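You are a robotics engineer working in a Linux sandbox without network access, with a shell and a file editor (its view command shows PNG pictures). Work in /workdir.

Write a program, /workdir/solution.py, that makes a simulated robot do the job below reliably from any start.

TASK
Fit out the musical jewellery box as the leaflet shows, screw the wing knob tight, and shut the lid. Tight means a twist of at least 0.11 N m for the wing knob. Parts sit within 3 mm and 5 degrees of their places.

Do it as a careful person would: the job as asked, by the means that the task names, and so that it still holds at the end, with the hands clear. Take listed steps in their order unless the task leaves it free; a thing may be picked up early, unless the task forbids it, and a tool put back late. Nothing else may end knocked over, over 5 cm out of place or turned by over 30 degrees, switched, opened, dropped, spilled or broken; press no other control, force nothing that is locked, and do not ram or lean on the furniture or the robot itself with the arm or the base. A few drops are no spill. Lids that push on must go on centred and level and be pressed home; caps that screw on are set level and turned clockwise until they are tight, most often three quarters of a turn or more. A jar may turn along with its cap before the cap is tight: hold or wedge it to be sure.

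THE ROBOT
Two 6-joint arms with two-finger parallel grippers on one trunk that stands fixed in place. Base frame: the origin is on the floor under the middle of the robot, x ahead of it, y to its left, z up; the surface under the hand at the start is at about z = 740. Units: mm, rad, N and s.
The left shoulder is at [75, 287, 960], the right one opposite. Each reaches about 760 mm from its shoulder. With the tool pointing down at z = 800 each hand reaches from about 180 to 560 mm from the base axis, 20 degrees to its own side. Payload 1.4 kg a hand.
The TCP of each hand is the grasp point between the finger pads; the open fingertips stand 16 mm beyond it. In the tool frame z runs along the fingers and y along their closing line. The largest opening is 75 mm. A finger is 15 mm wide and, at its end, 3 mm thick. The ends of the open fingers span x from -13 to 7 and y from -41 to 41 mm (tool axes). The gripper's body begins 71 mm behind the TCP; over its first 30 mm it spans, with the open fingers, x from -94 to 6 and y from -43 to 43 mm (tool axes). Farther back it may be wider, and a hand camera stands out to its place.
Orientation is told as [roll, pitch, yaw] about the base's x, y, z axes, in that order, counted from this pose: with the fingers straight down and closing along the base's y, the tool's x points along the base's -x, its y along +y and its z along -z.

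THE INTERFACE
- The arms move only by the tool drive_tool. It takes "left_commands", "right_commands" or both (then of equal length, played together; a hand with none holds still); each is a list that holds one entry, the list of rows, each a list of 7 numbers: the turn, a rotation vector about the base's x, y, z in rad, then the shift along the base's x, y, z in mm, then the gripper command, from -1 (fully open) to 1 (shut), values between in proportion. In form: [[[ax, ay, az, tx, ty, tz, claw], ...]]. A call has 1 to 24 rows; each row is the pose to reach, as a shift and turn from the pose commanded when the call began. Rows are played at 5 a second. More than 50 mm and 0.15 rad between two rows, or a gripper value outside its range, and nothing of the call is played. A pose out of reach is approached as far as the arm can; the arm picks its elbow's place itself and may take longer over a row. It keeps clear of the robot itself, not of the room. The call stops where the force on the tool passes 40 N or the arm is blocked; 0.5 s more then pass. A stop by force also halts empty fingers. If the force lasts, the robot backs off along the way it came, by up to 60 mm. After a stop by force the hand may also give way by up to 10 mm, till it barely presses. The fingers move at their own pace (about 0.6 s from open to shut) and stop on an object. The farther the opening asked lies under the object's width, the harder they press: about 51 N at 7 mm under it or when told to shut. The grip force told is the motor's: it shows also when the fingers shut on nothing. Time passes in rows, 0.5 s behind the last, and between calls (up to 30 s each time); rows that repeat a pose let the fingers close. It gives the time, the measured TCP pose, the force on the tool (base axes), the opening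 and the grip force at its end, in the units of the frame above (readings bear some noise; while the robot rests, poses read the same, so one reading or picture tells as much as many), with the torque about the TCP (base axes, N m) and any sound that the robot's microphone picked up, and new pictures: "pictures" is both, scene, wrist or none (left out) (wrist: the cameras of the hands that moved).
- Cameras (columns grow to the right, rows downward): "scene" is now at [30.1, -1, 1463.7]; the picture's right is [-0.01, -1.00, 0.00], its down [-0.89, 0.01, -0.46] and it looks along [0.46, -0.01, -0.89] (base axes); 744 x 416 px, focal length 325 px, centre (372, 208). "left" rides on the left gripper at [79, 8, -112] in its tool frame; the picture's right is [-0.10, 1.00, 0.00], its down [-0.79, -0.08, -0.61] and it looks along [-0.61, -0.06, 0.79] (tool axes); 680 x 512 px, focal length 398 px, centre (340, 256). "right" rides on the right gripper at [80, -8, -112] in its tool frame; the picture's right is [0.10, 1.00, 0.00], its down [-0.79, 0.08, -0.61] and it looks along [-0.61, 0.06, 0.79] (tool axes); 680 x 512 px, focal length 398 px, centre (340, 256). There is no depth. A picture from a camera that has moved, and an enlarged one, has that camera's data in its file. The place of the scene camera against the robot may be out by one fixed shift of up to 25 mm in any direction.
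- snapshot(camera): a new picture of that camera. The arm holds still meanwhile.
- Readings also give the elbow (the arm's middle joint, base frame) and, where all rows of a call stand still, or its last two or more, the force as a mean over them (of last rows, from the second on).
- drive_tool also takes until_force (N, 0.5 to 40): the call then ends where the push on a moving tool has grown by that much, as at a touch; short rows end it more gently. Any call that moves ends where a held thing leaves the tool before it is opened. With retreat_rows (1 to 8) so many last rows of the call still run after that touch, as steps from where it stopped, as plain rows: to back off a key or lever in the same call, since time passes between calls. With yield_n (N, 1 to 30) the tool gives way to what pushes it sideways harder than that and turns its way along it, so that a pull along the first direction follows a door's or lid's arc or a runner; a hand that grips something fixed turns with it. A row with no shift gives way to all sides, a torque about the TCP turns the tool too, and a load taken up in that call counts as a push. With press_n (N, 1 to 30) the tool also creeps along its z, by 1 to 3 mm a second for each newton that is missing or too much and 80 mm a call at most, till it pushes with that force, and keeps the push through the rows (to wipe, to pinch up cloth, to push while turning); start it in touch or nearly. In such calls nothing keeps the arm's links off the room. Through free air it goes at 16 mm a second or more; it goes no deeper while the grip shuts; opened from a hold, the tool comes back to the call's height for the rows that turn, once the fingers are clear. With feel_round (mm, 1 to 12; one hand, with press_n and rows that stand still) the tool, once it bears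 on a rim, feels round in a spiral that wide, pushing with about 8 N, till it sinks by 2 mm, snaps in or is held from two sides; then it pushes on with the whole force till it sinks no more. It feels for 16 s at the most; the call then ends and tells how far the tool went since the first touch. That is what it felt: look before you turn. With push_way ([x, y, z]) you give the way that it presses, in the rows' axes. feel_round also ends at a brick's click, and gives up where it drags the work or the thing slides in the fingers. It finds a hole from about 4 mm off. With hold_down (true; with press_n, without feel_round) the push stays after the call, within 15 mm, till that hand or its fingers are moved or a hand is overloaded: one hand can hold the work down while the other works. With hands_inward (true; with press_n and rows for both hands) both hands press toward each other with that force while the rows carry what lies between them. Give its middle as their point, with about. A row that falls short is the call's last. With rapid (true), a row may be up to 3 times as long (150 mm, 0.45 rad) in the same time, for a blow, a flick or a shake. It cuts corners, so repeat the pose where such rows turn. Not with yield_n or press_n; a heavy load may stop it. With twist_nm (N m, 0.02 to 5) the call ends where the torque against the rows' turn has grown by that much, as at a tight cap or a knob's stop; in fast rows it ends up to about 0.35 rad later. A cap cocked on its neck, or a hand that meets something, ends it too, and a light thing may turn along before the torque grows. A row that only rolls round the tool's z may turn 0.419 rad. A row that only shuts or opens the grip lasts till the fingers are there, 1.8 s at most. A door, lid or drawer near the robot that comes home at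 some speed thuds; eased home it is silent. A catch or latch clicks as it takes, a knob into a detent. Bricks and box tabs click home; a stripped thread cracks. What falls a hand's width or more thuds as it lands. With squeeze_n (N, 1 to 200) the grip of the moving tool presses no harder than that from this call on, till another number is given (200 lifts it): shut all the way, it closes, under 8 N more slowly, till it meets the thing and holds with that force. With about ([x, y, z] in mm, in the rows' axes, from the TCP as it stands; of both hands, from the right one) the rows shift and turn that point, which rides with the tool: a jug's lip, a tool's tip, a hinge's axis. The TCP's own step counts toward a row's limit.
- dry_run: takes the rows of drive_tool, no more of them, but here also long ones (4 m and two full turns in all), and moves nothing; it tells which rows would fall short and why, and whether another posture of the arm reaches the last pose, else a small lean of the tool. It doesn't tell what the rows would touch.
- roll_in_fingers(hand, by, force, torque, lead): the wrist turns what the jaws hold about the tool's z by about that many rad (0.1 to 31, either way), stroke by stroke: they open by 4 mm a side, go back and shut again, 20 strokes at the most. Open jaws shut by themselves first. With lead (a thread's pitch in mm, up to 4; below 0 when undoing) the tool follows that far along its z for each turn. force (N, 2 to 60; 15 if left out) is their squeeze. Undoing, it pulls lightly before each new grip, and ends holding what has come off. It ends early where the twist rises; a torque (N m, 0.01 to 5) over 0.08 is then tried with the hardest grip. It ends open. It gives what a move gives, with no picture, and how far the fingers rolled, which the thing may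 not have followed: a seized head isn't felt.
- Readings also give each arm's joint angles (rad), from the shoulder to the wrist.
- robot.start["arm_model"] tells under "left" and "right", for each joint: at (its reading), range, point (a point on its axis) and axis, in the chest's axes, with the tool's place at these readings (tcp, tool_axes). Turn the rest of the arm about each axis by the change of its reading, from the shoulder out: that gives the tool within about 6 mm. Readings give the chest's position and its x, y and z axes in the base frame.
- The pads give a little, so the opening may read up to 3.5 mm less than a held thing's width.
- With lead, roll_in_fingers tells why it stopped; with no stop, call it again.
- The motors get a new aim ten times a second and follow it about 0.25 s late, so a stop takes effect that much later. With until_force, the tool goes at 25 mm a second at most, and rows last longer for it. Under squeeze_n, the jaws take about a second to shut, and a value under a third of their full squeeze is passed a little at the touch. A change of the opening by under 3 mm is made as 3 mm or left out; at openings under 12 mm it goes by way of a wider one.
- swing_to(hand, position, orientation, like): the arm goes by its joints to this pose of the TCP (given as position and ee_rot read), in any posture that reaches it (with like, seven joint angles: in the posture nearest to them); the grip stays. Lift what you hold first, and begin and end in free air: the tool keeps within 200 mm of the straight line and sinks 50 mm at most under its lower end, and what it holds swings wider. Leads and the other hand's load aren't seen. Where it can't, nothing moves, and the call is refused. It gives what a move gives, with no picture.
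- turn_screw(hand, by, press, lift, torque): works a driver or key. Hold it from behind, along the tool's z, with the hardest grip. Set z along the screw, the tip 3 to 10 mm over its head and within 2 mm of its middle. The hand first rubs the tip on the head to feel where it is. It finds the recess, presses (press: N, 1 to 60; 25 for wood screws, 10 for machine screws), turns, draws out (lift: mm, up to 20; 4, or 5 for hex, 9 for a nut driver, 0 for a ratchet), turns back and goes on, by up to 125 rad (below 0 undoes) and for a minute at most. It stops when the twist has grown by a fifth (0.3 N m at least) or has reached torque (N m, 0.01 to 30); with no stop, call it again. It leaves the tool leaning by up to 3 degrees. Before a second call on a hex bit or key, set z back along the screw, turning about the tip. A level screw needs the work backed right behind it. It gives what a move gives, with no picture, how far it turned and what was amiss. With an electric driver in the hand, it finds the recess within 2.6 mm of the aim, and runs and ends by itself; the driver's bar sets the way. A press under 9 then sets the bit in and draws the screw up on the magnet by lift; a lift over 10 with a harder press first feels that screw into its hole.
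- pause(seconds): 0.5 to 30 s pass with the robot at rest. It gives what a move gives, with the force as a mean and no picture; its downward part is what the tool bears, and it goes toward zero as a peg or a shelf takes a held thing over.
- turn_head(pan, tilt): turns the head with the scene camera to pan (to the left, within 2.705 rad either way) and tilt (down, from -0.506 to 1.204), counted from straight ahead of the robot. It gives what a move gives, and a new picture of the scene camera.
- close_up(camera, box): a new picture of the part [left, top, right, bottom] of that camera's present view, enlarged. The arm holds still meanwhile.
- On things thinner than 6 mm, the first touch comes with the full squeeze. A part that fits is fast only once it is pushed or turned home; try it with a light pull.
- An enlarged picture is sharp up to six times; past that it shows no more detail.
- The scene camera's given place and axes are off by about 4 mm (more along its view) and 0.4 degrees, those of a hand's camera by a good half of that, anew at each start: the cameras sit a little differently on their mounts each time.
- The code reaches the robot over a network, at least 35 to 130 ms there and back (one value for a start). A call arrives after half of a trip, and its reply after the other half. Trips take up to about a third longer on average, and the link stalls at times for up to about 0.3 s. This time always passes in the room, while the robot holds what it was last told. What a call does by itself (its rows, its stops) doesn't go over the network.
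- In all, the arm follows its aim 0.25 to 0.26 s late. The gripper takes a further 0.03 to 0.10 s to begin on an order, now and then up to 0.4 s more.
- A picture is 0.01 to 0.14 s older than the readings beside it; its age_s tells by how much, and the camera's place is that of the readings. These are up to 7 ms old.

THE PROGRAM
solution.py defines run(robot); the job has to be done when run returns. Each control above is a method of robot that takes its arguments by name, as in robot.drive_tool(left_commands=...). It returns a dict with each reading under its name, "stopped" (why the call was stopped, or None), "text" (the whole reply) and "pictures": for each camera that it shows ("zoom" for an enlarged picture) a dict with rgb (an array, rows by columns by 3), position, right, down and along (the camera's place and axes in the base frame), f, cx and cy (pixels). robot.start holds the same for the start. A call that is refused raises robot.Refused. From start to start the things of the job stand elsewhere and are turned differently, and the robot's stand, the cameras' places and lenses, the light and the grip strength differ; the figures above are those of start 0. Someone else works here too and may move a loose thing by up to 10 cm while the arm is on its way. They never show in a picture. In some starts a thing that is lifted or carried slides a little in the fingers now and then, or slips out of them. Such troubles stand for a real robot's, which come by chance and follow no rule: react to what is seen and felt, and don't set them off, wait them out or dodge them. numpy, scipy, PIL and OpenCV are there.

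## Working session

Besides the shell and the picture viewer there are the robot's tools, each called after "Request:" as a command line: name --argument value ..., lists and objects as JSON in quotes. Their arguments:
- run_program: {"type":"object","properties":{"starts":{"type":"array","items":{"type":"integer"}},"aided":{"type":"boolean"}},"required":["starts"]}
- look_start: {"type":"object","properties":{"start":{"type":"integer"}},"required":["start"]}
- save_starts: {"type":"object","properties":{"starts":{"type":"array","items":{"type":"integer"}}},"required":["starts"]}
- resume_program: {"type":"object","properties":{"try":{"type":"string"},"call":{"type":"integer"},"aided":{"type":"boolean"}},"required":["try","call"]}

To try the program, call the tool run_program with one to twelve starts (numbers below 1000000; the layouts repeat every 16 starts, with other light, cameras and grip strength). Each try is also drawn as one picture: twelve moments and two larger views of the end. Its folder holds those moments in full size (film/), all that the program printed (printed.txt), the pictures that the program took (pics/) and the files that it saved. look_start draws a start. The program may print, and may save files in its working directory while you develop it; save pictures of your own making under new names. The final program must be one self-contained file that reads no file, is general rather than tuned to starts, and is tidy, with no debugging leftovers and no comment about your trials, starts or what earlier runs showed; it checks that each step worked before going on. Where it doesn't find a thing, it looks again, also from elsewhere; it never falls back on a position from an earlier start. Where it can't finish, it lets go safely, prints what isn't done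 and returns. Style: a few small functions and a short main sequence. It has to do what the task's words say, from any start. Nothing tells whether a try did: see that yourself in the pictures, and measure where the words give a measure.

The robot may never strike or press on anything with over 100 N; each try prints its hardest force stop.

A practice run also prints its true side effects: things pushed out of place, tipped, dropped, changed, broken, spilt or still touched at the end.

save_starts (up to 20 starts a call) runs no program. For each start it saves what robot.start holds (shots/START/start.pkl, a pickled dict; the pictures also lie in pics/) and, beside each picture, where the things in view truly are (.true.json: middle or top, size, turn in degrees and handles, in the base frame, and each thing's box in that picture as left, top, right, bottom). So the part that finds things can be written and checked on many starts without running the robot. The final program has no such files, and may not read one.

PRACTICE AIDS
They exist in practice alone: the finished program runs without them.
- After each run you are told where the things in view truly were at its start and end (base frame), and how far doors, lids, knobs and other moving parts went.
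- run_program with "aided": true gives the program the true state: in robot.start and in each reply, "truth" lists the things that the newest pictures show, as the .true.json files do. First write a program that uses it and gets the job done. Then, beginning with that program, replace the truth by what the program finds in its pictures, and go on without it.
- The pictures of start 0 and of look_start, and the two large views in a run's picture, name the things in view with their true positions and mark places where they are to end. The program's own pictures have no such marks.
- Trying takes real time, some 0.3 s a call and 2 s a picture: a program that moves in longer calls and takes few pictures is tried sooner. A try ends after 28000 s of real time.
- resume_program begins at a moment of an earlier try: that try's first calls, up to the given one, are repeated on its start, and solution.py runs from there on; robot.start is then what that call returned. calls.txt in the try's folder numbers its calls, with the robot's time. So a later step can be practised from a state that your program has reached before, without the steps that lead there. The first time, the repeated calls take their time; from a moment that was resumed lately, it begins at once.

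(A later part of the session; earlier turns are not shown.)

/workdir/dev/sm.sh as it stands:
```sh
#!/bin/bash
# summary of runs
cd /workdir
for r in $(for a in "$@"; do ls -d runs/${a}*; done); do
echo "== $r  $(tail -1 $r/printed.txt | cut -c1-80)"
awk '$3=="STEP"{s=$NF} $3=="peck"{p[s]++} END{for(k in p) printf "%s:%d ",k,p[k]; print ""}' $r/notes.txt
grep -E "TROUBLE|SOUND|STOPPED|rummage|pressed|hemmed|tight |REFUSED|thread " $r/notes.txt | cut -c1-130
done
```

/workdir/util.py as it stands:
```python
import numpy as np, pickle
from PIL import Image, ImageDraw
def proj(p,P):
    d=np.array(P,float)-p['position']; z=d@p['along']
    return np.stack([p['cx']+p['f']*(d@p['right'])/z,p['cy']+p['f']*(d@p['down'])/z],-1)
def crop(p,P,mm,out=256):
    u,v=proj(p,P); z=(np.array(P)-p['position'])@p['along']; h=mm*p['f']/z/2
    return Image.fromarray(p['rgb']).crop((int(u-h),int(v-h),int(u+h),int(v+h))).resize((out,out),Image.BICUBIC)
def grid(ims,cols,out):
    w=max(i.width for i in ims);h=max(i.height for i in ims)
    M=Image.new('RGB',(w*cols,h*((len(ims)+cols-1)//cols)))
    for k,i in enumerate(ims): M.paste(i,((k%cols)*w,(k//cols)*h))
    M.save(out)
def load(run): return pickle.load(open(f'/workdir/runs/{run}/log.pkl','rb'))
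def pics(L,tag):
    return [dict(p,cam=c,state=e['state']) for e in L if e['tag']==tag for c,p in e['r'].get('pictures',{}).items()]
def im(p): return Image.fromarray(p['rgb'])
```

Request:
run_program --starts '[128,129,131,132,133,136,137,138,139,141]'

```text
start 128: the program ran to its end; ended at 1623 s after 1001 calls; force stops 0; side effects: none; picture: runs/050_start128/film.png
truly, at the start (base frame, mm): jewellery box middle [440.0, -55.0, 757.0], turned -90.0 degrees; long divider middle [332.0, 202.0, 761.0], turned 15.0 degrees; short divider middle [344.0, 158.0, 761.0], turned 15.0 degrees; short divider middle [355.0, 115.0, 761.0], turned 15.0 degrees; music movement middle [434.0, -292.0, 757.0], turned 152.0 degrees; movement cover middle [355.0, 349.0, 756.0], turned -22.0 degrees; ring roll middle [604.0, -331.0, 757.0], turned -26.0 degrees; ring roll middle [295.0, -402.0, 757.0], turned -42.0 degrees; watch pillow middle [287.0, -101.0, 757.0], turned -46.0 degrees; watch pillow middle [425.0, -212.0, 757.0], turned 14.0 degrees; earring pad middle [579.0, -244.0, 755.0], turned -44.0 degrees; divider rack middle [344.0, 158.0, 748.0], turned -75.0 degrees; parts rest middle [378.0, 339.0, 747.0], turned -22.0 degrees; jewellery box glass lid middle [575.0, -55.0, 753.0], turned to 180.0 degrees (shut 0.0, open 180.0)
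truly, at the end (base frame, mm): jewellery box middle [410.0, -58.0, 757.0], turned -92.0 degrees; long divider middle [409.0, -57.0, 759.0], turned -92.0 degrees; short divider middle [411.0, -23.0, 759.0], turned -2.0 degrees; short divider middle [409.0, -92.0, 759.0], turned -2.0 degrees; movement cover middle [439.0, -58.0, 771.0], turned -91.0 degrees; ring roll middle [383.0, 34.0, 762.0], turned 88.0 degrees; ring roll middle [381.0, -9.0, 762.0], turned 88.0 degrees; ring roll middle [382.0, 13.0, 762.0], turned -92.0 degrees; watch pillow middle [444.0, 11.0, 763.0], turned 89.0 degrees; watch pillow middle [434.0, -128.0, 763.0], turned 88.0 degrees; earring pad middle [377.0, -125.0, 761.0], turned -92.0 degrees; wing knob middle [447.0, -58.0, 787.0], turned 65.0 degrees; card drawer middle [388.0, 504.0, 755.0], turned -87.0 degrees; card drawer middle [388.0, 615.0, 755.0], turned -94.0 degrees; parts rest middle [378.0, 339.0, 747.0], turned -22.0 degrees; brooch pad middle [520.0, 505.0, 751.0], turned -87.0 degrees
truly, parts that move: jewellery box glass lid turns from 0 (shut) to 180 (open) degrees: 180 at the start, -0 to 180 on the way, -0 at the end
left: []

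start 129: the program ran to its end; ended at 1690 s after 1106 calls; force stops 0; side effects: none; picture: runs/050_start129/film.png
truly, at the start (base frame, mm): jewellery box middle [396.0, -146.0, 757.0], turned -88.0 degrees; long divider middle [308.0, 95.0, 761.0], turned 4.0 degrees; short divider middle [311.0, 50.0, 761.0], turned 4.0 degrees; short divider middle [314.0, 5.0, 761.0], turned 4.0 degrees; music movement middle [377.0, -442.0, 757.0], turned 125.0 degrees; movement cover middle [295.0, 251.0, 756.0], turned 24.0 degrees; ring roll middle [254.0, -191.0, 757.0], turned -143.0 degrees; ring roll middle [243.0, -56.0, 757.0], turned 59.0 degrees; ring roll middle [198.0, -496.0, 757.0], turned -44.0 degrees; watch pillow middle [405.0, -341.0, 757.0], turned 46.0 degrees; watch pillow middle [251.0, -401.0, 757.0], turned 40.0 degrees; earring pad middle [512.0, -415.0, 755.0], turned -5.0 degrees; wing knob middle [515.0, 143.0, 746.0], turned -45.0 degrees; divider rack middle [311.0, 50.0, 748.0], turned -86.0 degrees; parts rest middle [318.0, 261.0, 747.0], turned 24.0 degrees; jewellery box glass lid middle [530.0, -141.0, 753.0], turned to 180.0 degrees (shut 0.0, open 180.0)
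truly, at the end (base frame, mm): jewellery box middle [389.0, -147.0, 757.0], turned -87.0 degrees; long divider middle [388.0, -147.0, 759.0], turned 93.0 degrees; short divider middle [387.0, -112.0, 759.0], turned 4.0 degrees; short divider middle [391.0, -181.0, 759.0], turned 3.0 degrees; music movement middle [419.0, -145.0, 763.0], turned -88.0 degrees; movement cover middle [419.0, -145.0, 771.0], turned -88.0 degrees; ring roll middle [354.0, -58.0, 762.0], turned -87.0 degrees; ring roll middle [357.0, -101.0, 762.0], turned 94.0 degrees; ring roll middle [355.0, -80.0, 762.0], turned 94.0 degrees; watch pillow middle [417.0, -75.0, 763.0], turned 94.0 degrees; watch pillow middle [422.0, -216.0, 763.0], turned 92.0 degrees; earring pad middle [362.0, -218.0, 761.0], turned -87.0 degrees; wing knob middle [427.0, -144.0, 787.0], turned -26.0 degrees; card drawer middle [338.0, 565.0, 755.0], turned -94.0 degrees; card drawer middle [338.0, 454.0, 755.0], turned -87.0 degrees; parts rest middle [318.0, 261.0, 747.0], turned 24.0 degrees
truly, parts that move: jewellery box glass lid turns from 0 (shut) to 180 (open) degrees: 180 at the start, -0 to 180 on the way, -0 at the end
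the wing knob does not go in
left: []

start 131: the program ran to its end; ended at 1692 s after 1081 calls; force stops 0; side effects: none; picture: runs/050_start131/film.png
truly, at the start (base frame, mm): jewellery box middle [352.0, -190.0, 757.0], turned -87.0 degrees; long divider middle [472.0, 79.0, 761.0], turned 3.0 degrees; short divider middle [475.0, 34.0, 761.0], turned 3.0 degrees; short divider middle [477.0, -11.0, 761.0], turned 3.0 degrees; music movement middle [436.0, -489.0, 757.0], turned 10.0 degrees; movement cover middle [418.0, 152.0, 756.0], turned 1.0 degrees; ring roll middle [621.0, -441.0, 757.0], turned 99.0 degrees; ring roll middle [313.0, -488.0, 757.0], turned -127.0 degrees; ring roll middle [580.0, -539.0, 757.0], turned -83.0 degrees; watch pillow middle [525.0, -370.0, 757.0], turned -136.0 degrees; watch pillow middle [311.0, -383.0, 757.0], turned -133.0 degrees; earring pad middle [379.0, -578.0, 755.0], turned 140.0 degrees; wing knob middle [323.0, 96.0, 746.0], turned -159.0 degrees; jewellery box glass lid middle [486.0, -183.0, 753.0], turned to 180.0 degrees (shut 0.0, open 180.0); divider rack middle [475.0, 34.0, 748.0], turned -87.0 degrees; parts rest middle [443.0, 152.0, 747.0], turned 1.0 degrees
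truly, at the end (base frame, mm): jewellery box middle [343.0, -178.0, 757.0], turned -101.0 degrees; long divider middle [342.0, -177.0, 759.0], turned 79.0 degrees; short divider middle [350.0, -143.0, 759.0], turned -12.0 degrees; short divider middle [336.0, -211.0, 759.0], turned -11.0 degrees; movement cover middle [372.0, -183.0, 771.0], turned -102.0 degrees; ring roll middle [323.0, -124.0, 762.0], turned 79.0 degrees; ring roll middle [331.0, -82.0, 762.0], turned -101.0 degrees; ring roll middle [327.0, -103.0, 762.0], turned 79.0 degrees; watch pillow middle [355.0, -251.0, 763.0], turned -101.0 degrees; watch pillow middle [385.0, -116.0, 763.0], turned -102.0 degrees; earring pad middle [299.0, -240.0, 761.0], turned -101.0 degrees; wing knob middle [380.0, -185.0, 787.0], turned 15.0 degrees; card drawer middle [338.0, 465.0, 755.0], turned -94.0 degrees; card drawer middle [338.0, 354.0, 755.0], turned -87.0 degrees; drawer chest case middle [443.0, 635.0, 785.0], turned -90.0 degrees; ring pad middle [470.0, 465.0, 751.0], turned -93.0 degrees
truly, parts that move: jewellery box glass lid turns from 0 (shut) to 180 (open) degrees: 180 at the start, -0 to 180 on the way, -0 at the end
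the box is not where it was
left: []

start 132: the program ran to its end; ended at 2049 s after 1357 calls; force stops 0; side effects: none; picture: runs/050_start132/film.png
truly, at the start (base frame, mm): jewellery box middle [521.0, 61.0, 757.0], turned -85.0 degrees; long divider middle [572.0, 331.0, 761.0], turned -4.0 degrees; short divider middle [569.0, 286.0, 761.0], turned -4.0 degrees; short divider middle [566.0, 241.0, 761.0], turned -4.0 degrees; music movement middle [503.0, -305.0, 757.0], turned -170.0 degrees; movement cover middle [533.0, 409.0, 756.0], turned -4.0 degrees; ring roll middle [384.0, -4.0, 757.0], turned -43.0 degrees; ring roll middle [482.0, -109.0, 757.0], turned 151.0 degrees; ring roll middle [373.0, -330.0, 757.0], turned -134.0 degrees; watch pillow middle [581.0, -210.0, 757.0], turned -168.0 degrees; watch pillow middle [571.0, -132.0, 757.0], turned -10.0 degrees; earring pad middle [779.0, -351.0, 755.0], turned -32.0 degrees; wing knob middle [339.0, 199.0, 746.0], turned -142.0 degrees; divider rack middle [569.0, 286.0, 748.0], turned -94.0 degrees; parts rest middle [558.0, 407.0, 747.0], turned -4.0 degrees; jewellery box glass lid middle [655.0, 71.0, 753.0], turned to 180.0 degrees (shut 0.0, open 180.0)
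truly, at the end (base frame, mm): jewellery box middle [523.0, 80.0, 757.0], turned -106.0 degrees; long divider middle [523.0, 80.0, 759.0], turned -106.0 degrees; short divider middle [533.0, 114.0, 759.0], turned -16.0 degrees; short divider middle [513.0, 46.0, 759.0], turned -16.0 degrees; movement cover middle [551.0, 70.0, 771.0], turned -106.0 degrees; ring roll middle [520.0, 176.0, 763.0], turned -106.0 degrees; ring roll middle [508.0, 136.0, 763.0], turned 74.0 degrees; ring roll middle [514.0, 156.0, 763.0], turned -106.0 degrees; watch pillow middle [581.0, -210.0, 757.0], turned -168.0 degrees; watch pillow middle [571.0, -132.0, 757.0], turned -10.0 degrees; earring pad middle [805.0, -345.0, 755.0], turned -47.0 degrees; wing knob middle [560.0, 69.0, 787.0], turned 87.0 degrees; card drawer middle [488.0, 604.0, 755.0], turned -87.0 degrees; card drawer middle [488.0, 715.0, 755.0], turned -94.0 degrees
truly, parts that move: jewellery box glass lid turns from 0 (shut) to 180 (open) degrees: 180 at the start, 180 to 180 on the way, 180 at the end
the fingers missed the wing knob
the fingers missed the wing knob
the fingers missed the wing knob
the wing knob does not go in
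the box is not where it was
the fingers missed the earring pad
no hand can take the earring pad
no hand can take the earring pad
no hand can take the earring pad
no hand can take the earring pad
no hand can take the earring pad
left: ['fit the earring pad', 'fit the pillow', 'fit the pillow', 'shut the lid', 'put the box back']

start 133: the program ran to its end; ended at 2335 s after 1618 calls; force stops 0; side effects: none; picture: runs/050_start133/film.png
truly, at the start (base frame, mm): jewellery box middle [362.0, -155.0, 757.0], turned -80.0 degrees; long divider middle [279.0, 104.0, 761.0], turned -24.0 degrees; short divider middle [260.0, 63.0, 761.0], turned -24.0 degrees; short divider middle [242.0, 22.0, 761.0], turned -24.0 degrees; music movement middle [203.0, -537.0, 757.0], turned -106.0 degrees; movement cover middle [227.0, 229.0, 756.0], turned -2.0 degrees; ring roll middle [311.0, -351.0, 757.0], turned 53.0 degrees; ring roll middle [277.0, -488.0, 757.0], turned 50.0 degrees; ring roll middle [182.0, -360.0, 757.0], turned 114.0 degrees; watch pillow middle [407.0, -359.0, 757.0], turned 96.0 degrees; watch pillow middle [192.0, -282.0, 757.0], turned -106.0 degrees; earring pad middle [389.0, -470.0, 755.0], turned 57.0 degrees; wing knob middle [419.0, 143.0, 746.0], turned -164.0 degrees; divider rack middle [260.0, 63.0, 748.0], turned -114.0 degrees; parts rest middle [252.0, 229.0, 747.0], turned -2.0 degrees; jewellery box glass lid middle [495.0, -131.0, 753.0], turned to 180.0 degrees (shut 0.0, open 180.0)
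truly, at the end (base frame, mm): jewellery box middle [359.0, -155.0, 757.0], turned -79.0 degrees; long divider middle [359.0, -155.0, 759.0], turned 101.0 degrees; short divider middle [353.0, -121.0, 759.0], turned 11.0 degrees; short divider middle [366.0, -189.0, 759.0], turned -169.0 degrees; movement cover middle [388.0, -149.0, 771.0], turned -78.0 degrees; ring roll middle [312.0, -72.0, 762.0], turned 101.0 degrees; ring roll middle [316.0, -94.0, 762.0], turned 101.0 degrees; ring roll middle [319.0, -114.0, 777.0], turned 101.0 degrees; watch pillow middle [404.0, -218.0, 763.0], turned 101.0 degrees; watch pillow middle [375.0, -83.0, 763.0], turned -79.0 degrees; earring pad middle [343.0, -230.0, 761.0], turned 101.0 degrees; wing knob middle [396.0, -148.0, 787.0], turned 77.0 degrees; card drawer middle [288.0, 516.0, 755.0], turned -94.0 degrees; card drawer middle [288.0, 405.0, 755.0], turned -87.0 degrees; ring pad middle [420.0, 515.0, 751.0], turned -93.0 degrees; drawer chest case middle [392.0, 685.0, 785.0], turned -90.0 degrees
truly, parts that move: jewellery box glass lid turns from 0 (shut) to 180 (open) degrees: 180 at the start, 3.7 to 180 on the way, 3.7 at the end
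the short divider does not go in
the short divider does not go in
the short divider does not go in
the movement has slipped
the movement has slipped out
a move was cut short: row 1 (row 1: the arm is stretched; short by 9.0 mm and 0.017 rad)
the lid is not shut
the lid is not shut
the lid is not shut
the lid is not shut
the lid is not shut
left: ['shut the lid', 'put the box back']

start 136: the program ran to its end; ended at 2132 s after 1241 calls; force stops 0; side effects: none; picture: runs/050_start136/film.png
truly, at the start (base frame, mm): jewellery box middle [273.0, -66.0, 757.0], turned -70.0 degrees; long divider middle [348.0, 232.0, 761.0], turned -7.0 degrees; short divider middle [343.0, 187.0, 761.0], turned -7.0 degrees; short divider middle [337.0, 142.0, 761.0], turned -7.0 degrees; music movement middle [205.0, -253.0, 757.0], turned 28.0 degrees; movement cover middle [289.0, 324.0, 756.0], turned 6.0 degrees; ring roll middle [498.0, 77.0, 757.0], turned -176.0 degrees; ring roll middle [431.0, -335.0, 757.0], turned -79.0 degrees; ring roll middle [345.0, -269.0, 757.0], turned -59.0 degrees; watch pillow middle [450.0, -223.0, 757.0], turned -45.0 degrees; watch pillow middle [516.0, -389.0, 757.0], turned 9.0 degrees; earring pad middle [198.0, -435.0, 755.0], turned -61.0 degrees; wing knob middle [197.0, 132.0, 746.0], turned 12.0 degrees; divider rack middle [343.0, 187.0, 748.0], turned -97.0 degrees; jewellery box glass lid middle [399.0, -21.0, 753.0], turned to 180.0 degrees (shut 0.0, open 180.0); parts rest middle [314.0, 326.0, 747.0], turned 6.0 degrees
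truly, at the end (base frame, mm): jewellery box middle [280.0, -60.0, 757.0], turned -72.0 degrees; long divider middle [280.0, -60.0, 759.0], turned -72.0 degrees; short divider middle [269.0, -26.0, 759.0], turned 18.0 degrees; short divider middle [291.0, -94.0, 759.0], turned -162.0 degrees; movement cover middle [307.0, -50.0, 771.0], turned -72.0 degrees; ring roll middle [231.0, -5.0, 763.0], turned -72.0 degrees; ring roll middle [431.0, -335.0, 757.0], turned -79.0 degrees; ring roll middle [223.0, 18.0, 763.0], turned -72.0 degrees; watch pillow middle [450.0, -223.0, 757.0], turned -45.0 degrees; watch pillow middle [516.0, -389.0, 757.0], turned 9.0 degrees; earring pad middle [198.0, -435.0, 755.0], turned -61.0 degrees; wing knob middle [316.0, -48.0, 787.0], turned -162.0 degrees; card drawer middle [288.0, 504.0, 755.0], turned -87.0 degrees; card drawer middle [288.0, 615.0, 755.0], turned -94.0 degrees; brooch pad middle [420.0, 505.0, 751.0], turned -87.0 degrees; parts rest middle [314.0, 326.0, 747.0], turned 6.0 degrees
truly, parts that move: jewellery box glass lid turns from 0 (shut) to 180 (open) degrees: 180 at the start, 180 to 180 on the way, 180 at the end
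the fingers missed the wing knob
the ring roll has slipped
the fingers missed the ring roll
no hand can take the ring roll
no hand can take the ring roll
no hand can take the ring roll
no hand can take the ring roll
left: ['fit the ring roll', 'fit the ring roll', 'fit the earring pad', 'fit the pillow', 'fit the pillow', 'shut the lid', 'put the box back']

start 137: the program ran to its end; ended at 1374 s after 657 calls; force stops 0; side effects: none; picture: runs/050_start137/film.png
truly, at the start (base frame, mm): jewellery box middle [402.0, -138.0, 757.0], turned -86.0 degrees; long divider middle [436.0, 115.0, 761.0], turned -8.0 degrees; short divider middle [429.0, 71.0, 761.0], turned -8.0 degrees; short divider middle [423.0, 26.0, 761.0], turned -8.0 degrees; music movement middle [486.0, -312.0, 757.0], turned -30.0 degrees; movement cover middle [368.0, 257.0, 756.0], turned -21.0 degrees; ring roll middle [202.0, -333.0, 757.0], turned -124.0 degrees; ring roll middle [252.0, -196.0, 757.0], turned -133.0 degrees; ring roll middle [598.0, -456.0, 757.0], turned 160.0 degrees; watch pillow middle [421.0, -424.0, 757.0], turned -152.0 degrees; watch pillow middle [285.0, -491.0, 757.0], turned 51.0 degrees; earring pad middle [486.0, -519.0, 755.0], turned 17.0 degrees; wing knob middle [505.0, 180.0, 746.0], turned -67.0 degrees; card drawer middle [338.0, 405.0, 755.0], turned -87.0 degrees; card drawer middle [338.0, 516.0, 755.0], turned -94.0 degrees; brooch pad middle [470.0, 405.0, 751.0], turned -87.0 degrees
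truly, at the end (base frame, mm): jewellery box middle [402.0, -138.0, 757.0], turned -86.0 degrees; long divider middle [403.0, -138.0, 759.0], turned -86.0 degrees; short divider middle [429.0, 71.0, 761.0], turned -8.0 degrees; short divider middle [423.0, 48.0, 758.0], turned -2.0 degrees; music movement middle [486.0, -312.0, 757.0], turned -30.0 degrees; movement cover middle [368.0, 257.0, 756.0], turned -21.0 degrees; ring roll middle [202.0, -333.0, 757.0], turned -124.0 degrees; ring roll middle [252.0, -196.0, 757.0], turned -133.0 degrees; ring roll middle [598.0, -456.0, 757.0], turned 160.0 degrees; watch pillow middle [421.0, -424.0, 757.0], turned -152.0 degrees; watch pillow middle [285.0, -491.0, 757.0], turned 51.0 degrees; earring pad middle [486.0, -519.0, 755.0], turned 17.0 degrees; wing knob middle [505.0, 180.0, 746.0], turned -67.0 degrees; card drawer middle [338.0, 516.0, 755.0], turned -94.0 degrees; card drawer middle [338.0, 405.0, 755.0], turned -87.0 degrees; drawer chest case middle [442.0, 685.0, 785.0], turned -90.0 degrees
truly, parts that move: jewellery box glass lid turns from 0 (shut) to 180 (open) degrees: 180 at the start, 180 to 180 on the way, 180 at the end
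the short divider has slipped out
no short divider is to be seen
no short divider is to be seen
no short divider is to be seen
no short divider is to be seen
no short divider is to be seen
left: ['fit the short divider', 'fit the short divider', 'fit the movement', 'fit the cover', 'screw on the wing knob', 'fit the ring roll', 'fit the ring roll', 'fit the ring roll', 'fit the earring pad', 'fit the pillow', 'fit the pillow', 'shut the lid', 'put the box back']

start 138: the program ran to its end; ended at 2015 s after 1315 calls; force stops 0; side effects: none; picture: runs/050_start138/film.png
truly, at the start (base frame, mm): jewellery box middle [316.0, -39.0, 757.0], turned -101.0 degrees; long divider middle [285.0, 227.0, 761.0], turned -1.0 degrees; short divider middle [284.0, 182.0, 761.0], turned -1.0 degrees; short divider middle [284.0, 137.0, 761.0], turned -1.0 degrees; music movement middle [226.0, -424.0, 757.0], turned 99.0 degrees; movement cover middle [409.0, 320.0, 756.0], turned 7.0 degrees; ring roll middle [609.0, -361.0, 757.0], turned 96.0 degrees; ring roll middle [320.0, -242.0, 757.0], turned -105.0 degrees; ring roll middle [298.0, -312.0, 757.0], turned 92.0 degrees; watch pillow middle [455.0, -255.0, 757.0], turned -102.0 degrees; watch pillow middle [474.0, -364.0, 757.0], turned -90.0 degrees; earring pad middle [320.0, -434.0, 755.0], turned -94.0 degrees; wing knob middle [229.0, 392.0, 746.0], turned 61.0 degrees; divider rack middle [284.0, 182.0, 748.0], turned -91.0 degrees; jewellery box glass lid middle [448.0, -65.0, 753.0], turned to 180.0 degrees (shut 0.0, open 180.0); parts rest middle [434.0, 323.0, 747.0], turned 7.0 degrees
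truly, at the end (base frame, mm): jewellery box middle [307.0, -37.0, 757.0], turned -102.0 degrees; long divider middle [307.0, -37.0, 759.0], turned -102.0 degrees; short divider middle [315.0, -3.0, 759.0], turned -12.0 degrees; short divider middle [301.0, -72.0, 759.0], turned -11.0 degrees; movement cover middle [336.0, -44.0, 771.0], turned -103.0 degrees; ring roll middle [292.0, 37.0, 762.0], turned 78.0 degrees; ring roll middle [297.0, 58.0, 762.0], turned -102.0 degrees; ring roll middle [288.0, 15.0, 762.0], turned -102.0 degrees; watch pillow middle [351.0, 23.0, 763.0], turned -102.0 degrees; watch pillow middle [322.0, -112.0, 763.0], turned -101.0 degrees; earring pad middle [263.0, -100.0, 761.0], turned 79.0 degrees; wing knob middle [344.0, -44.0, 787.0], turned -32.0 degrees; card drawer middle [288.0, 504.0, 755.0], turned -87.0 degrees; card drawer middle [288.0, 615.0, 755.0], turned -94.0 degrees; brooch pad middle [420.0, 505.0, 751.0], turned -87.0 degrees; ring pad middle [420.0, 615.0, 751.0], turned -93.0 degrees
truly, parts that move: jewellery box glass lid turns from 0 (shut) to 180 (open) degrees: 180 at the start, -0 to 180 on the way, -0 at the end
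the fingers missed the wing knob
the fingers missed the wing knob
the wing knob does not go in
left: []

start 139: the program ran to its end; ended at 498 s after 330 calls; force stops 0; side effects: none; picture: runs/050_start139/film.png
truly, at the start (base frame, mm): jewellery box middle [503.0, -44.0, 757.0], turned -96.0 degrees; long divider middle [566.0, 255.0, 761.0], turned -9.0 degrees; short divider middle [558.0, 211.0, 761.0], turned -9.0 degrees; short divider middle [551.0, 166.0, 761.0], turned -9.0 degrees; music movement middle [321.0, -312.0, 757.0], turned -119.0 degrees; movement cover middle [528.0, 367.0, 756.0], turned -25.0 degrees; ring roll middle [376.0, -22.0, 757.0], turned 168.0 degrees; ring roll middle [594.0, -259.0, 757.0], turned 117.0 degrees; ring roll middle [626.0, -320.0, 757.0], turned -52.0 degrees; watch pillow middle [466.0, -262.0, 757.0], turned 168.0 degrees; watch pillow middle [320.0, -189.0, 757.0], turned -109.0 degrees; earring pad middle [488.0, -351.0, 755.0], turned 26.0 degrees; wing knob middle [335.0, 162.0, 746.0], turned -39.0 degrees; divider rack middle [558.0, 211.0, 748.0], turned -99.0 degrees; jewellery box glass lid middle [636.0, -58.0, 753.0], turned to 180.0 degrees (shut 0.0, open 180.0); parts rest middle [551.0, 357.0, 747.0], turned -25.0 degrees
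truly, at the end (base frame, mm): jewellery box middle [503.0, -44.0, 757.0], turned -96.0 degrees; long divider middle [502.0, -44.0, 759.0], turned -96.0 degrees; short divider middle [506.0, -9.0, 759.0], turned -6.0 degrees; short divider middle [499.0, -78.0, 759.0], turned -6.0 degrees; music movement middle [532.0, -47.0, 763.0], turned -96.0 degrees; movement cover middle [533.0, -47.0, 773.0], turned -95.0 degrees; ring roll middle [376.0, -22.0, 757.0], turned 168.0 degrees; ring roll middle [594.0, -259.0, 757.0], turned 117.0 degrees; ring roll middle [626.0, -320.0, 757.0], turned -52.0 degrees; watch pillow middle [466.0, -262.0, 757.0], turned 168.0 degrees; watch pillow middle [320.0, -189.0, 757.0], turned -109.0 degrees; earring pad middle [488.0, -351.0, 755.0], turned 26.0 degrees; wing knob middle [335.0, 162.0, 746.0], turned -39.0 degrees; card drawer middle [438.0, 554.0, 755.0], turned -87.0 degrees; card drawer middle [438.0, 665.0, 755.0], turned -94.0 degrees; brooch pad middle [570.0, 555.0, 751.0], turned -87.0 degrees
truly, parts that move: jewellery box glass lid turns from 0 (shut) to 180 (open) degrees: 180 at the start, 180 to 180 on the way, 180 at the end
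the left hand does not reach there
the left hand does not reach there
the left hand does not reach there
the left hand does not reach there
the left hand does not reach there
the left hand does not reach there
left: ['fit the cover', 'screw on the wing knob', 'fit the ring roll', 'fit the ring roll', 'fit the ring roll', 'fit the earring pad', 'fit the pillow', 'fit the pillow', 'shut the lid', 'put the box back']

start 141: the program ran to its end; ended at 2466 s after 1336 calls; force stops 0; side effects: none; picture: runs/050_start141/film.png
truly, at the start (base frame, mm): jewellery box middle [300.0, -145.0, 757.0], turned -90.0 degrees; long divider middle [292.0, 110.0, 761.0], turned 10.0 degrees; short divider middle [300.0, 66.0, 761.0], turned 10.0 degrees; short divider middle [308.0, 22.0, 761.0], turned 10.0 degrees; movement cover middle [316.0, 247.0, 756.0], turned 5.0 degrees; ring roll middle [452.0, -344.0, 757.0], turned -64.0 degrees; ring roll middle [336.0, -351.0, 757.0], turned -5.0 degrees; ring roll middle [347.0, -455.0, 757.0], turned 105.0 degrees; watch pillow middle [201.0, -346.0, 757.0], turned 70.0 degrees; watch pillow middle [441.0, -466.0, 757.0], turned -73.0 degrees; earring pad middle [566.0, -395.0, 755.0], turned 4.0 degrees; wing knob middle [470.0, 222.0, 746.0], turned -11.0 degrees; divider rack middle [300.0, 66.0, 748.0], turned -80.0 degrees; jewellery box glass lid middle [435.0, -144.0, 753.0], turned to 180.0 degrees (shut 0.0, open 180.0); parts rest middle [341.0, 249.0, 747.0], turned 5.0 degrees; leaflet middle [655.0, -90.0, 873.0], turned -87.0 degrees
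truly, at the end (base frame, mm): jewellery box middle [300.0, -146.0, 757.0], turned -90.0 degrees; long divider middle [300.0, -146.0, 759.0], turned 90.0 degrees; short divider middle [301.0, -112.0, 759.0], turned 0.0 degrees; short divider middle [301.0, -182.0, 759.0], turned 0.0 degrees; movement cover middle [330.0, -147.0, 771.0], turned -92.0 degrees; ring roll middle [452.0, -344.0, 757.0], turned -64.0 degrees; ring roll middle [270.0, -63.0, 763.0], turned 90.0 degrees; ring roll middle [347.0, -455.0, 757.0], turned 105.0 degrees; watch pillow middle [201.0, -346.0, 757.0], turned 70.0 degrees; watch pillow middle [441.0, -466.0, 757.0], turned -73.0 degrees; earring pad middle [566.0, -395.0, 755.0], turned 4.0 degrees; wing knob middle [338.0, -147.0, 787.0], turned -36.0 degrees; card drawer middle [288.0, 515.0, 755.0], turned -94.0 degrees; card drawer middle [288.0, 404.0, 755.0], turned -87.0 degrees; ring pad middle [420.0, 515.0, 751.0], turned -93.0 degrees; brooch pad middle [420.0, 405.0, 751.0], turned -87.0 degrees
truly, parts that move: jewellery box glass lid turns from 0 (shut) to 180 (open) degrees: 180 at the start, 180 to 180 on the way, 180 at the end
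the wing knob has slipped out
the ring roll has slipped out
no hand can take the ring roll
no ring roll is to be seen
no ring roll is to be seen
no ring roll is to be seen
no ring roll is to be seen
left: ['fit the ring roll', 'fit the ring roll', 'fit the ring roll', 'fit the earring pad', 'fit the pillow', 'fit the pillow', 'shut the lid', 'put the box back']
```

```bash
cd /workdir && dev/sm.sh 050 | cut -c1-150
```

```text
== runs/050_start128  left: []
roll:4 divider:4 pad:1 movement:2 pillow:2 knob:4 cover:1 
363 579s thread 180 [-0.1 1.1 -0.0 0.3 -0.1 -179.3] [2.7, 1.5, 3.6]
593 919s tight 13 0.34 [np.float64(0.031115439109714264), np.float64(0.043549312088714785), np.float64(0.08164961719557401), np.fl
602 934s STOPPED stopped in row 3 (right hand): the held thing left the tool; the commanded pose is now the measured one
619 959s tight 11 0.37 [np.float64(0.031115439109714264), np.float64(0.043549312088714785), np.float64(0.08164961719557401), np.fl
628 973s tight 11 0.39 [np.float64(0.031115439109714264), np.float64(0.043549312088714785), np.float64(0.08164961719557401), np.fl
906 1420s hemmed 60.10 75
== runs/050_start129  left: []
roll:3 divider:5 pad:3 movement:1 pillow:2 knob:26 cover:3 
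390 597s thread 180 [-5.5 -2.3 -4.5 -1.3 0.3 -179.0] [3.3, 1.3, 2.0]
503 748s TROUBLE the wing knob does not go in
539 798s thread 100 [-0.2 -1.5 0.0 -0.3 -0.8 -99.4] [2.6, -1.0, 3.5]
774 1154s tight 13 0.29 [np.float64(0.029956513160635453), np.float64(0.059330940453048694), np.float64(0.05971859068525492), np.f
782 1171s tight 5 0.34 [np.float64(0.029956513160635453), np.float64(0.059330940453048694), np.float64(0.05971859068525492), np.fl
966 1448s hemmed 58.10 75
966 1449s STOPPED stopped in row 1 (right hand): the held thing left the tool; the commanded pose is now the measured one
== runs/050_start131  left: []
roll:5 divider:3 pad:1 movement:4 pillow:6 knob:4 cover:3 
395 626s thread 180 [-0.3 -0.2 -0.2 1.9 -0.4 -179.4] [3.3, -0.8, 4.3]
629 963s tight 13 0.35 [np.float64(0.05025338281073507), np.float64(0.04961838833267975), np.float64(0.04945328289189035), np.floa
633 970s TROUBLE the box is not where it was
671 1051s tight 6 0.52 []
679 1067s tight 6 0.38 []
== runs/050_start132  left: ['fit the earring pad', 'fit the pillow', 'fit the pillow', 'shut the lid'
roll:4 divider:5 movement:5 knob:20 cover:1 
406 592s TROUBLE the fingers missed the wing knob
446 662s TROUBLE the fingers missed the wing knob
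484 730s TROUBLE the fingers missed the wing knob
692 1008s TROUBLE the wing knob does not go in
726 1053s thread 100 [0.4 0.0 1.4 1.5 0.7 -99.5] [-6.8, 2.0, 2.9]
979 1420s STOPPED stopped in row 3 (left hand): the held thing left the tool; the commanded pose is now the measured one
992 1441s tight 7 0.38 [np.float64(0.05449003237684966), np.float64(0.041744293788450786), np.float64(0.0842977611143849), np.floa
1000 1455s tight 13 0.37 [np.float64(0.05590234481885602), np.float64(0.024798765624630053), np.float64(0.022040956165295483), np.
1004 1458s TROUBLE the box is not where it was
1047 1546s tight 13 0.64 []
1056 1558s tight 13 0.57 []
1239 1849s TROUBLE the fingers missed the earring pad
1262 1887s TROUBLE no hand can take the earring pad
1285 1926s TROUBLE no hand can take the earring pad
1308 1964s TROUBLE no hand can take the earring pad
1331 2002s TROUBLE no hand can take the earring pad
1354 2039s TROUBLE no hand can take the earring pad
== runs/050_start133  left: ['shut the lid', 'put the box back']
roll:11 divider:52 pad:1 movement:1 pillow:3 knob:4 cover:3 
222 317s TROUBLE the short divider does not go in
354 492s TROUBLE the short divider does not go in
487 662s TROUBLE the short divider does not go in
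624 857s TROUBLE the movement has slipped
624 858s STOPPED stopped in row 1 (right hand): the held thing left the tool; the commanded pose is now the measured one
756 1055s pressed [-1.58 -0.25  3.97] [ 0.36 -1.03  0.54]
847 1190s STOPPED stopped in row 1 (right hand): the held thing left the tool; the commanded pose is now the measured one
870 1229s thread 180 [-0.2 0.0 -0.3 1.3 -1.2 -179.1] [2.7, 0.9, 3.8]
1099 1559s tight 13 0.29 [np.float64(0.07073804522618772), np.float64(0.028723015641500774), np.float64(0.07187144284297448), np.f
1107 1571s tight 10 0.29 [np.float64(0.07073804522618772), np.float64(0.028723015641500774), np.float64(0.07187144284297448), np.f
1521 2161s TROUBLE a move was cut short: row 1 (row 1: the arm is stretched; short by 9.0 mm and 0.017 rad)
1602 2303s TROUBLE the lid is not shut
1606 2311s TROUBLE the lid is not shut
1610 2319s TROUBLE the lid is not shut
1614 2326s TROUBLE the lid is not shut
1618 2335s TROUBLE the lid is not shut
== runs/050_start136  left: ['fit the ring roll', 'fit the ring roll', 'fit the earring pad', 'fit the
roll:14 divider:4 movement:2 knob:7 cover:2 
331 575s STOPPED stopped in row 1 (right hand): the held thing left the tool; the commanded pose is now the measured one
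332 575s TROUBLE the fingers missed the wing knob
571 998s thread 180 [-0.2 0.9 -0.4 0.4 -0.6 -179.7] [1.7, -4.0, 4.4]
800 1347s tight 13 0.32 [np.float64(0.08807425752449011), np.float64(0.040319761751745294), np.float64(0.05825378938052331), np.fl
808 1360s tight 10 0.28 [np.float64(0.08807425752449011), np.float64(0.040319761751745294), np.float64(0.05825378938052331), np.fl
974 1593s TROUBLE the ring roll has slipped
1097 1778s TROUBLE the fingers missed the ring roll
1172 1906s hemmed 48.20 69
1185 1929s pressed [-0.75 -2.41  5.11] [-0.08  0.87 -1.44]
1202 1969s rummage ring roll 0.55 [-40.7 34.0 31.1 -44.2 130.7 114.7]
1202 1969s TROUBLE no hand can take the ring roll
1215 2016s rummage ring roll 0.50 [-46.6 56.3 4.5 -1.2 6.3 -179.8]
1215 2016s TROUBLE no hand can take the ring roll
1225 2053s rummage ring roll 0.56 [-48.9 55.3 5.1 -2.1 -0.6 179.9]
1225 2053s TROUBLE no hand can take the ring roll
1238 2104s rummage ring roll 0.47 [-47.6 53.4 10.2 -9.2 -6.0 -0.1]
1238 2104s TROUBLE no hand can take the ring roll
== runs/050_start137  left: ['fit the short divider', 'fit the short divider', 'fit the movement', 'fi
divider:2 
96 160s STOPPED stopped in row 8 (right hand): the held thing left the tool; the commanded pose is now the measured one
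97 160s TROUBLE the short divider has slipped out
211 407s TROUBLE no short divider is to be seen
322 652s TROUBLE no short divider is to be seen
433 891s TROUBLE no short divider is to be seen
544 1128s TROUBLE no short divider is to be seen
655 1368s TROUBLE no short divider is to be seen
== runs/050_start138  left: []
roll:4 divider:5 pad:1 movement:1 pillow:2 knob:19 cover:1 
271 414s STOPPED stopped in row 1 (left hand): the held thing left the tool; the commanded pose is now the measured one
273 415s TROUBLE the fingers missed the wing knob
391 609s TROUBLE the fingers missed the wing knob
497 772s TROUBLE the wing knob does not go in
736 1088s thread 95 [0.6 -1.8 0.3 2.3 3.2 -94.0] [2.2, 1.7, 4.5]
970 1427s tight 13 0.30 [np.float64(0.0003393604674623312), np.float64(0.10037952194930962), np.float64(0.09060893056509278), np.f
975 1438s STOPPED stopped in row 1 (right hand): the held thing left the tool; the commanded pose is now the measured one
977 1440s tight 13 0.43 [np.float64(0.07918959058980109), np.float64(0.03887013971154707), np.float64(0.06868404381562548), np.flo
1240 1872s hemmed 68.60 75
== runs/050_start139  left: ['fit the cover', 'screw on the wing knob', 'fit the ring roll', 'fit the 
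divider:6 movement:2 cover:1 
294 437s pressed [-2.09  1.    2.88] [-6.66  6.67 -1.83]
301 449s TROUBLE the left hand does not reach there
306 457s TROUBLE the left hand does not reach there
311 465s TROUBLE the left hand does not reach there
316 473s TROUBLE the left hand does not reach there
321 481s TROUBLE the left hand does not reach there
326 488s TROUBLE the left hand does not reach there
== runs/050_start141  left: ['fit the ring roll', 'fit the ring roll', 'fit the ring roll', 'fit the e
roll:1 divider:7 movement:2 knob:13 cover:1 
273 410s pressed [1.03 0.31 5.4 ] [-2.82  3.28  0.13]
299 468s STOPPED stopped in row 5 (left hand): the held thing left the tool; the commanded pose is now the measured one
300 468s TROUBLE the wing knob has slipped out
518 798s thread 80 [-12.2 -5.3 -6.0 -5.9 -3.8 -79.7] [1.4, 0.6, 1.7]
539 834s thread 85 [-0.5 0.1 0.1 0.4 0.6 -84.5] [2.3, 0.4, 2.7]
773 1180s tight 13 0.24 [np.float64(0.009996935312617652), np.float64(0.059081941408233266), np.float64(0.05043139770289221), np.f
780 1193s tight 13 0.33 [np.float64(0.050424201930218085), np.float64(0.029364903639273583), np.float64(0.06985341451508788), np.f
814 1248s STOPPED stopped in row 4 (right hand): the held thing left the tool; the commanded pose is now the measured one
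815 1248s TROUBLE the ring roll has slipped out
827 1273s rummage ring roll 0.47 [-30.4 100.4 19.4 86.8 -1.5 0.9]
827 1273s TROUBLE no hand can take the ring roll
840 1323s rummage ring roll 0.21 [-7.5 140.6 29.2 -0.5 48.7 -164.3]
871 1396s rummage ring roll 0.21 [-9.8 141.3 49.5 10.9 -0.2 9.3]
956 1588s TROUBLE no ring roll is to be seen
966 1613s rummage ring roll 0.22 [-11.4 162.1 21.1 2.2 -1.0 9.3]
997 1686s rummage ring roll 0.21 [-9.1 141.5 50.0 0.5 15.5 -169.9]
1082 1880s TROUBLE no ring roll is to be seen
1092 1906s rummage ring roll 0.22 [-10.6 154.0 25.9 2.3 -11.9 -170.2]
1123 1978s rummage ring roll 0.21 [-8.4 141.6 34.7 -2.0 50.5 -163.1]
1208 2173s TROUBLE no ring roll is to be seen
1218 2199s rummage ring roll 0.22 [-9.8 150.9 14.5 -1.3 41.6 -165.6]
1249 2271s rummage ring roll 0.22 [-11.4 151.4 64.3 71.5 4.4 8.7]
1334 2460s TROUBLE no ring roll is to be seen
```

```bash
cd /workdir && for r in runs/050*; do echo $r $(stat -c %y $r/film.png | cut -c12-19) $(ls -tr $r/fit*.jpg | head -1 | xargs stat -c %y | cut -c12-19) $(ls -t $r/fit*.jpg | head -1 | xargs stat -c %y | cut -c12-19); done; for r in runs/049*; do echo $r $(stat -c %y $r/film.png | cut -c12-19); done; df -h /workdir | tail -1; nproc; cat dev/fh.py; cat dev/env.py
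```

```text
runs/050_start128 00:00:00 03:24:49 04:02:17
runs/050_start129 00:00:00 03:24:49 04:03:49
runs/050_start131 00:00:00 03:24:54 04:02:54
runs/050_start132 00:00:00 03:24:55 04:08:05
runs/050_start133 00:00:00 03:25:00 04:19:36
runs/050_start136 00:00:00 03:24:47 04:08:59
runs/050_start137 00:00:00 03:24:24 03:46:12
runs/050_start138 00:00:00 03:24:37 04:08:21
runs/050_start139 00:00:00 03:24:22 03:33:42
runs/050_start141 00:00:00 03:24:54 04:11:03
runs/049_start108 00:00:00
runs/049_start110 00:00:00
runs/049_start111 00:00:00
runs/049_start114 00:00:00
runs/049_start118 00:00:00
runs/049_start119 00:00:00
/dev/vda        252G   12G   70G  15% /
2
import sys,glob,pickle
sys.path.insert(0,'/workdir')
from util import *
run=sys.argv[1]; w=int(sys.argv[2]); box=tuple(map(int,sys.argv[3].split(','))); ims=[]
for a in sys.argv[4:]:
    n,k=(a.split(':')+['0'])[:2]
    f=sorted(glob.glob(f'/workdir/runs/{run}/fit{int(n):03d}_*.jpg'),key=lambda f:int(f.split('_')[-1][:-4]))[int(k)]
    i=Image.open(f).crop(box); i=i.resize((w,w*i.height//i.width),Image.LANCZOS); ImageDraw.Draw(i).text((3,3),a,fill=(255,255,0)); ims.append(i)
grid(ims,min(len(ims),1400//w),'/tmp/a.png')
import glob
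for f in sorted(glob.glob('/workdir/src/*.py'))+['/workdir/dev/tools.py']: exec(compile(open(f).read(),f,'exec'))
```

```bash
cd /workdir && sed -n '/STEP fit the cover/,$p' runs/050_start139/notes.txt | cut -c1-170 | head -60
```

```text
246 361s STEP fit the cover
246 361s way cover 6.44 [('left', 30, 62, 75, 0), ('left', 30, 62, 75, 3)]
252 376s sight cover 0.80 [-11.0 1.2 -5.5 0.6 0.6 0.3]
254 378s sight cover 0.79 [0.7 -0.5 -0.3 -0.0 0.1 0.1]
259 384s seize 61.30 62
262 388s held 0.76 [-0.3 -0.2 -1.6 -0.2 -0.2 -0.2]
262 388s way cover 6.99 [('left', False, 62, 0, 0), ('left', 30, 62, 75, 5)]
265 393s held 0.77 [0.4 -0.0 -2.7 0.1 -1.0 -0.2]
265 393s sight box 0.62 [-5.9 -6.8 6.1 -0.6 -0.0 0.6]
268 398s held 0.66 [-0.2 0.0 -1.0 0.4 -0.9 0.4]
268 398s sight box 0.62 [-1.4 -2.3 -0.2 -0.1 -0.0 -0.1]
268 398s aims [0. 0. 0.] [0. 0. 0.]
281 414s peck [0.3 0.8 1.5 -0.2 -0.2 0.0] [0.1 1.6 -7.9 0.1 0.2 0.1] 1.50 [-0.03, 0.06, 0.0]
282 415s down 0 [-0.6 -0.2 5.4 0.0 -0.0 -0.1] [-0.01, 0.03, -0.04]
284 416s held 0.69 [-0.2 -0.2 -1.3 -0.3 -1.5 -0.2]
284 416s sight box 0.61 [0.1 -0.0 1.0 0.1 -0.2 -0.1]
284 416s release [-0.2 0.3 4.9 0.3 -0.5 1.0]
289 423s sight box 0.61 [1.0 0.6 1.1 -0.0 -0.1 0.3]
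289 423s inspect cover 0.74 [-2.1 0.9 2.4 -0.8 0.7 -0.2]
289 423s proud 3.16
294 437s pressed [-2.09  1.    2.88] [-6.66  6.67 -1.83]
300 443s sight box 0.61 [0.3 1.5 -0.5 0.1 0.1 0.1]
300 443s inspect cover 0.78 [0.9 0.1 2.3 -0.4 -3.3 1.4]
300 443s proud 3.91
301 449s TROUBLE the left hand does not reach there
305 454s sight box 0.62 [-0.5 -0.1 -1.4 0.1 0.1 0.0]
305 454s inspect cover 0.77 [0.8 0.2 2.2 -1.0 -3.1 1.3]
305 454s proud 3.96
306 457s TROUBLE the left hand does not reach there
310 462s sight box 0.62 [0.2 -0.2 0.1 0.0 -0.0 -0.1]
310 462s inspect cover 0.75 [0.7 0.3 2.1 -1.1 -2.9 1.3]
310 462s proud 3.87
311 465s TROUBLE the left hand does not reach there
315 470s sight box 0.62 [-0.3 -0.4 -0.1 -0.0 0.1 -0.0]
315 470s inspect cover 0.80 [0.7 0.4 2.3 -0.6 -3.3 1.4]
315 470s proud 3.96
316 473s TROUBLE the left hand does not reach there
320 478s sight box 0.62 [0.1 0.6 -0.1 -0.1 -0.0 0.1]
320 478s inspect cover 0.78 [0.7 0.2 2.2 -1.0 -3.0 1.3]
320 478s proud 4.00
321 481s TROUBLE the left hand does not reach there
325 485s sight box 0.62 [0.1 0.0 0.1 0.1 -0.0 0.0]
325 485s inspect cover 0.78 [0.8 0.2 2.1 -1.0 -3.1 1.2]
325 485s proud 3.93
326 488s TROUBLE the left hand does not reach there
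```

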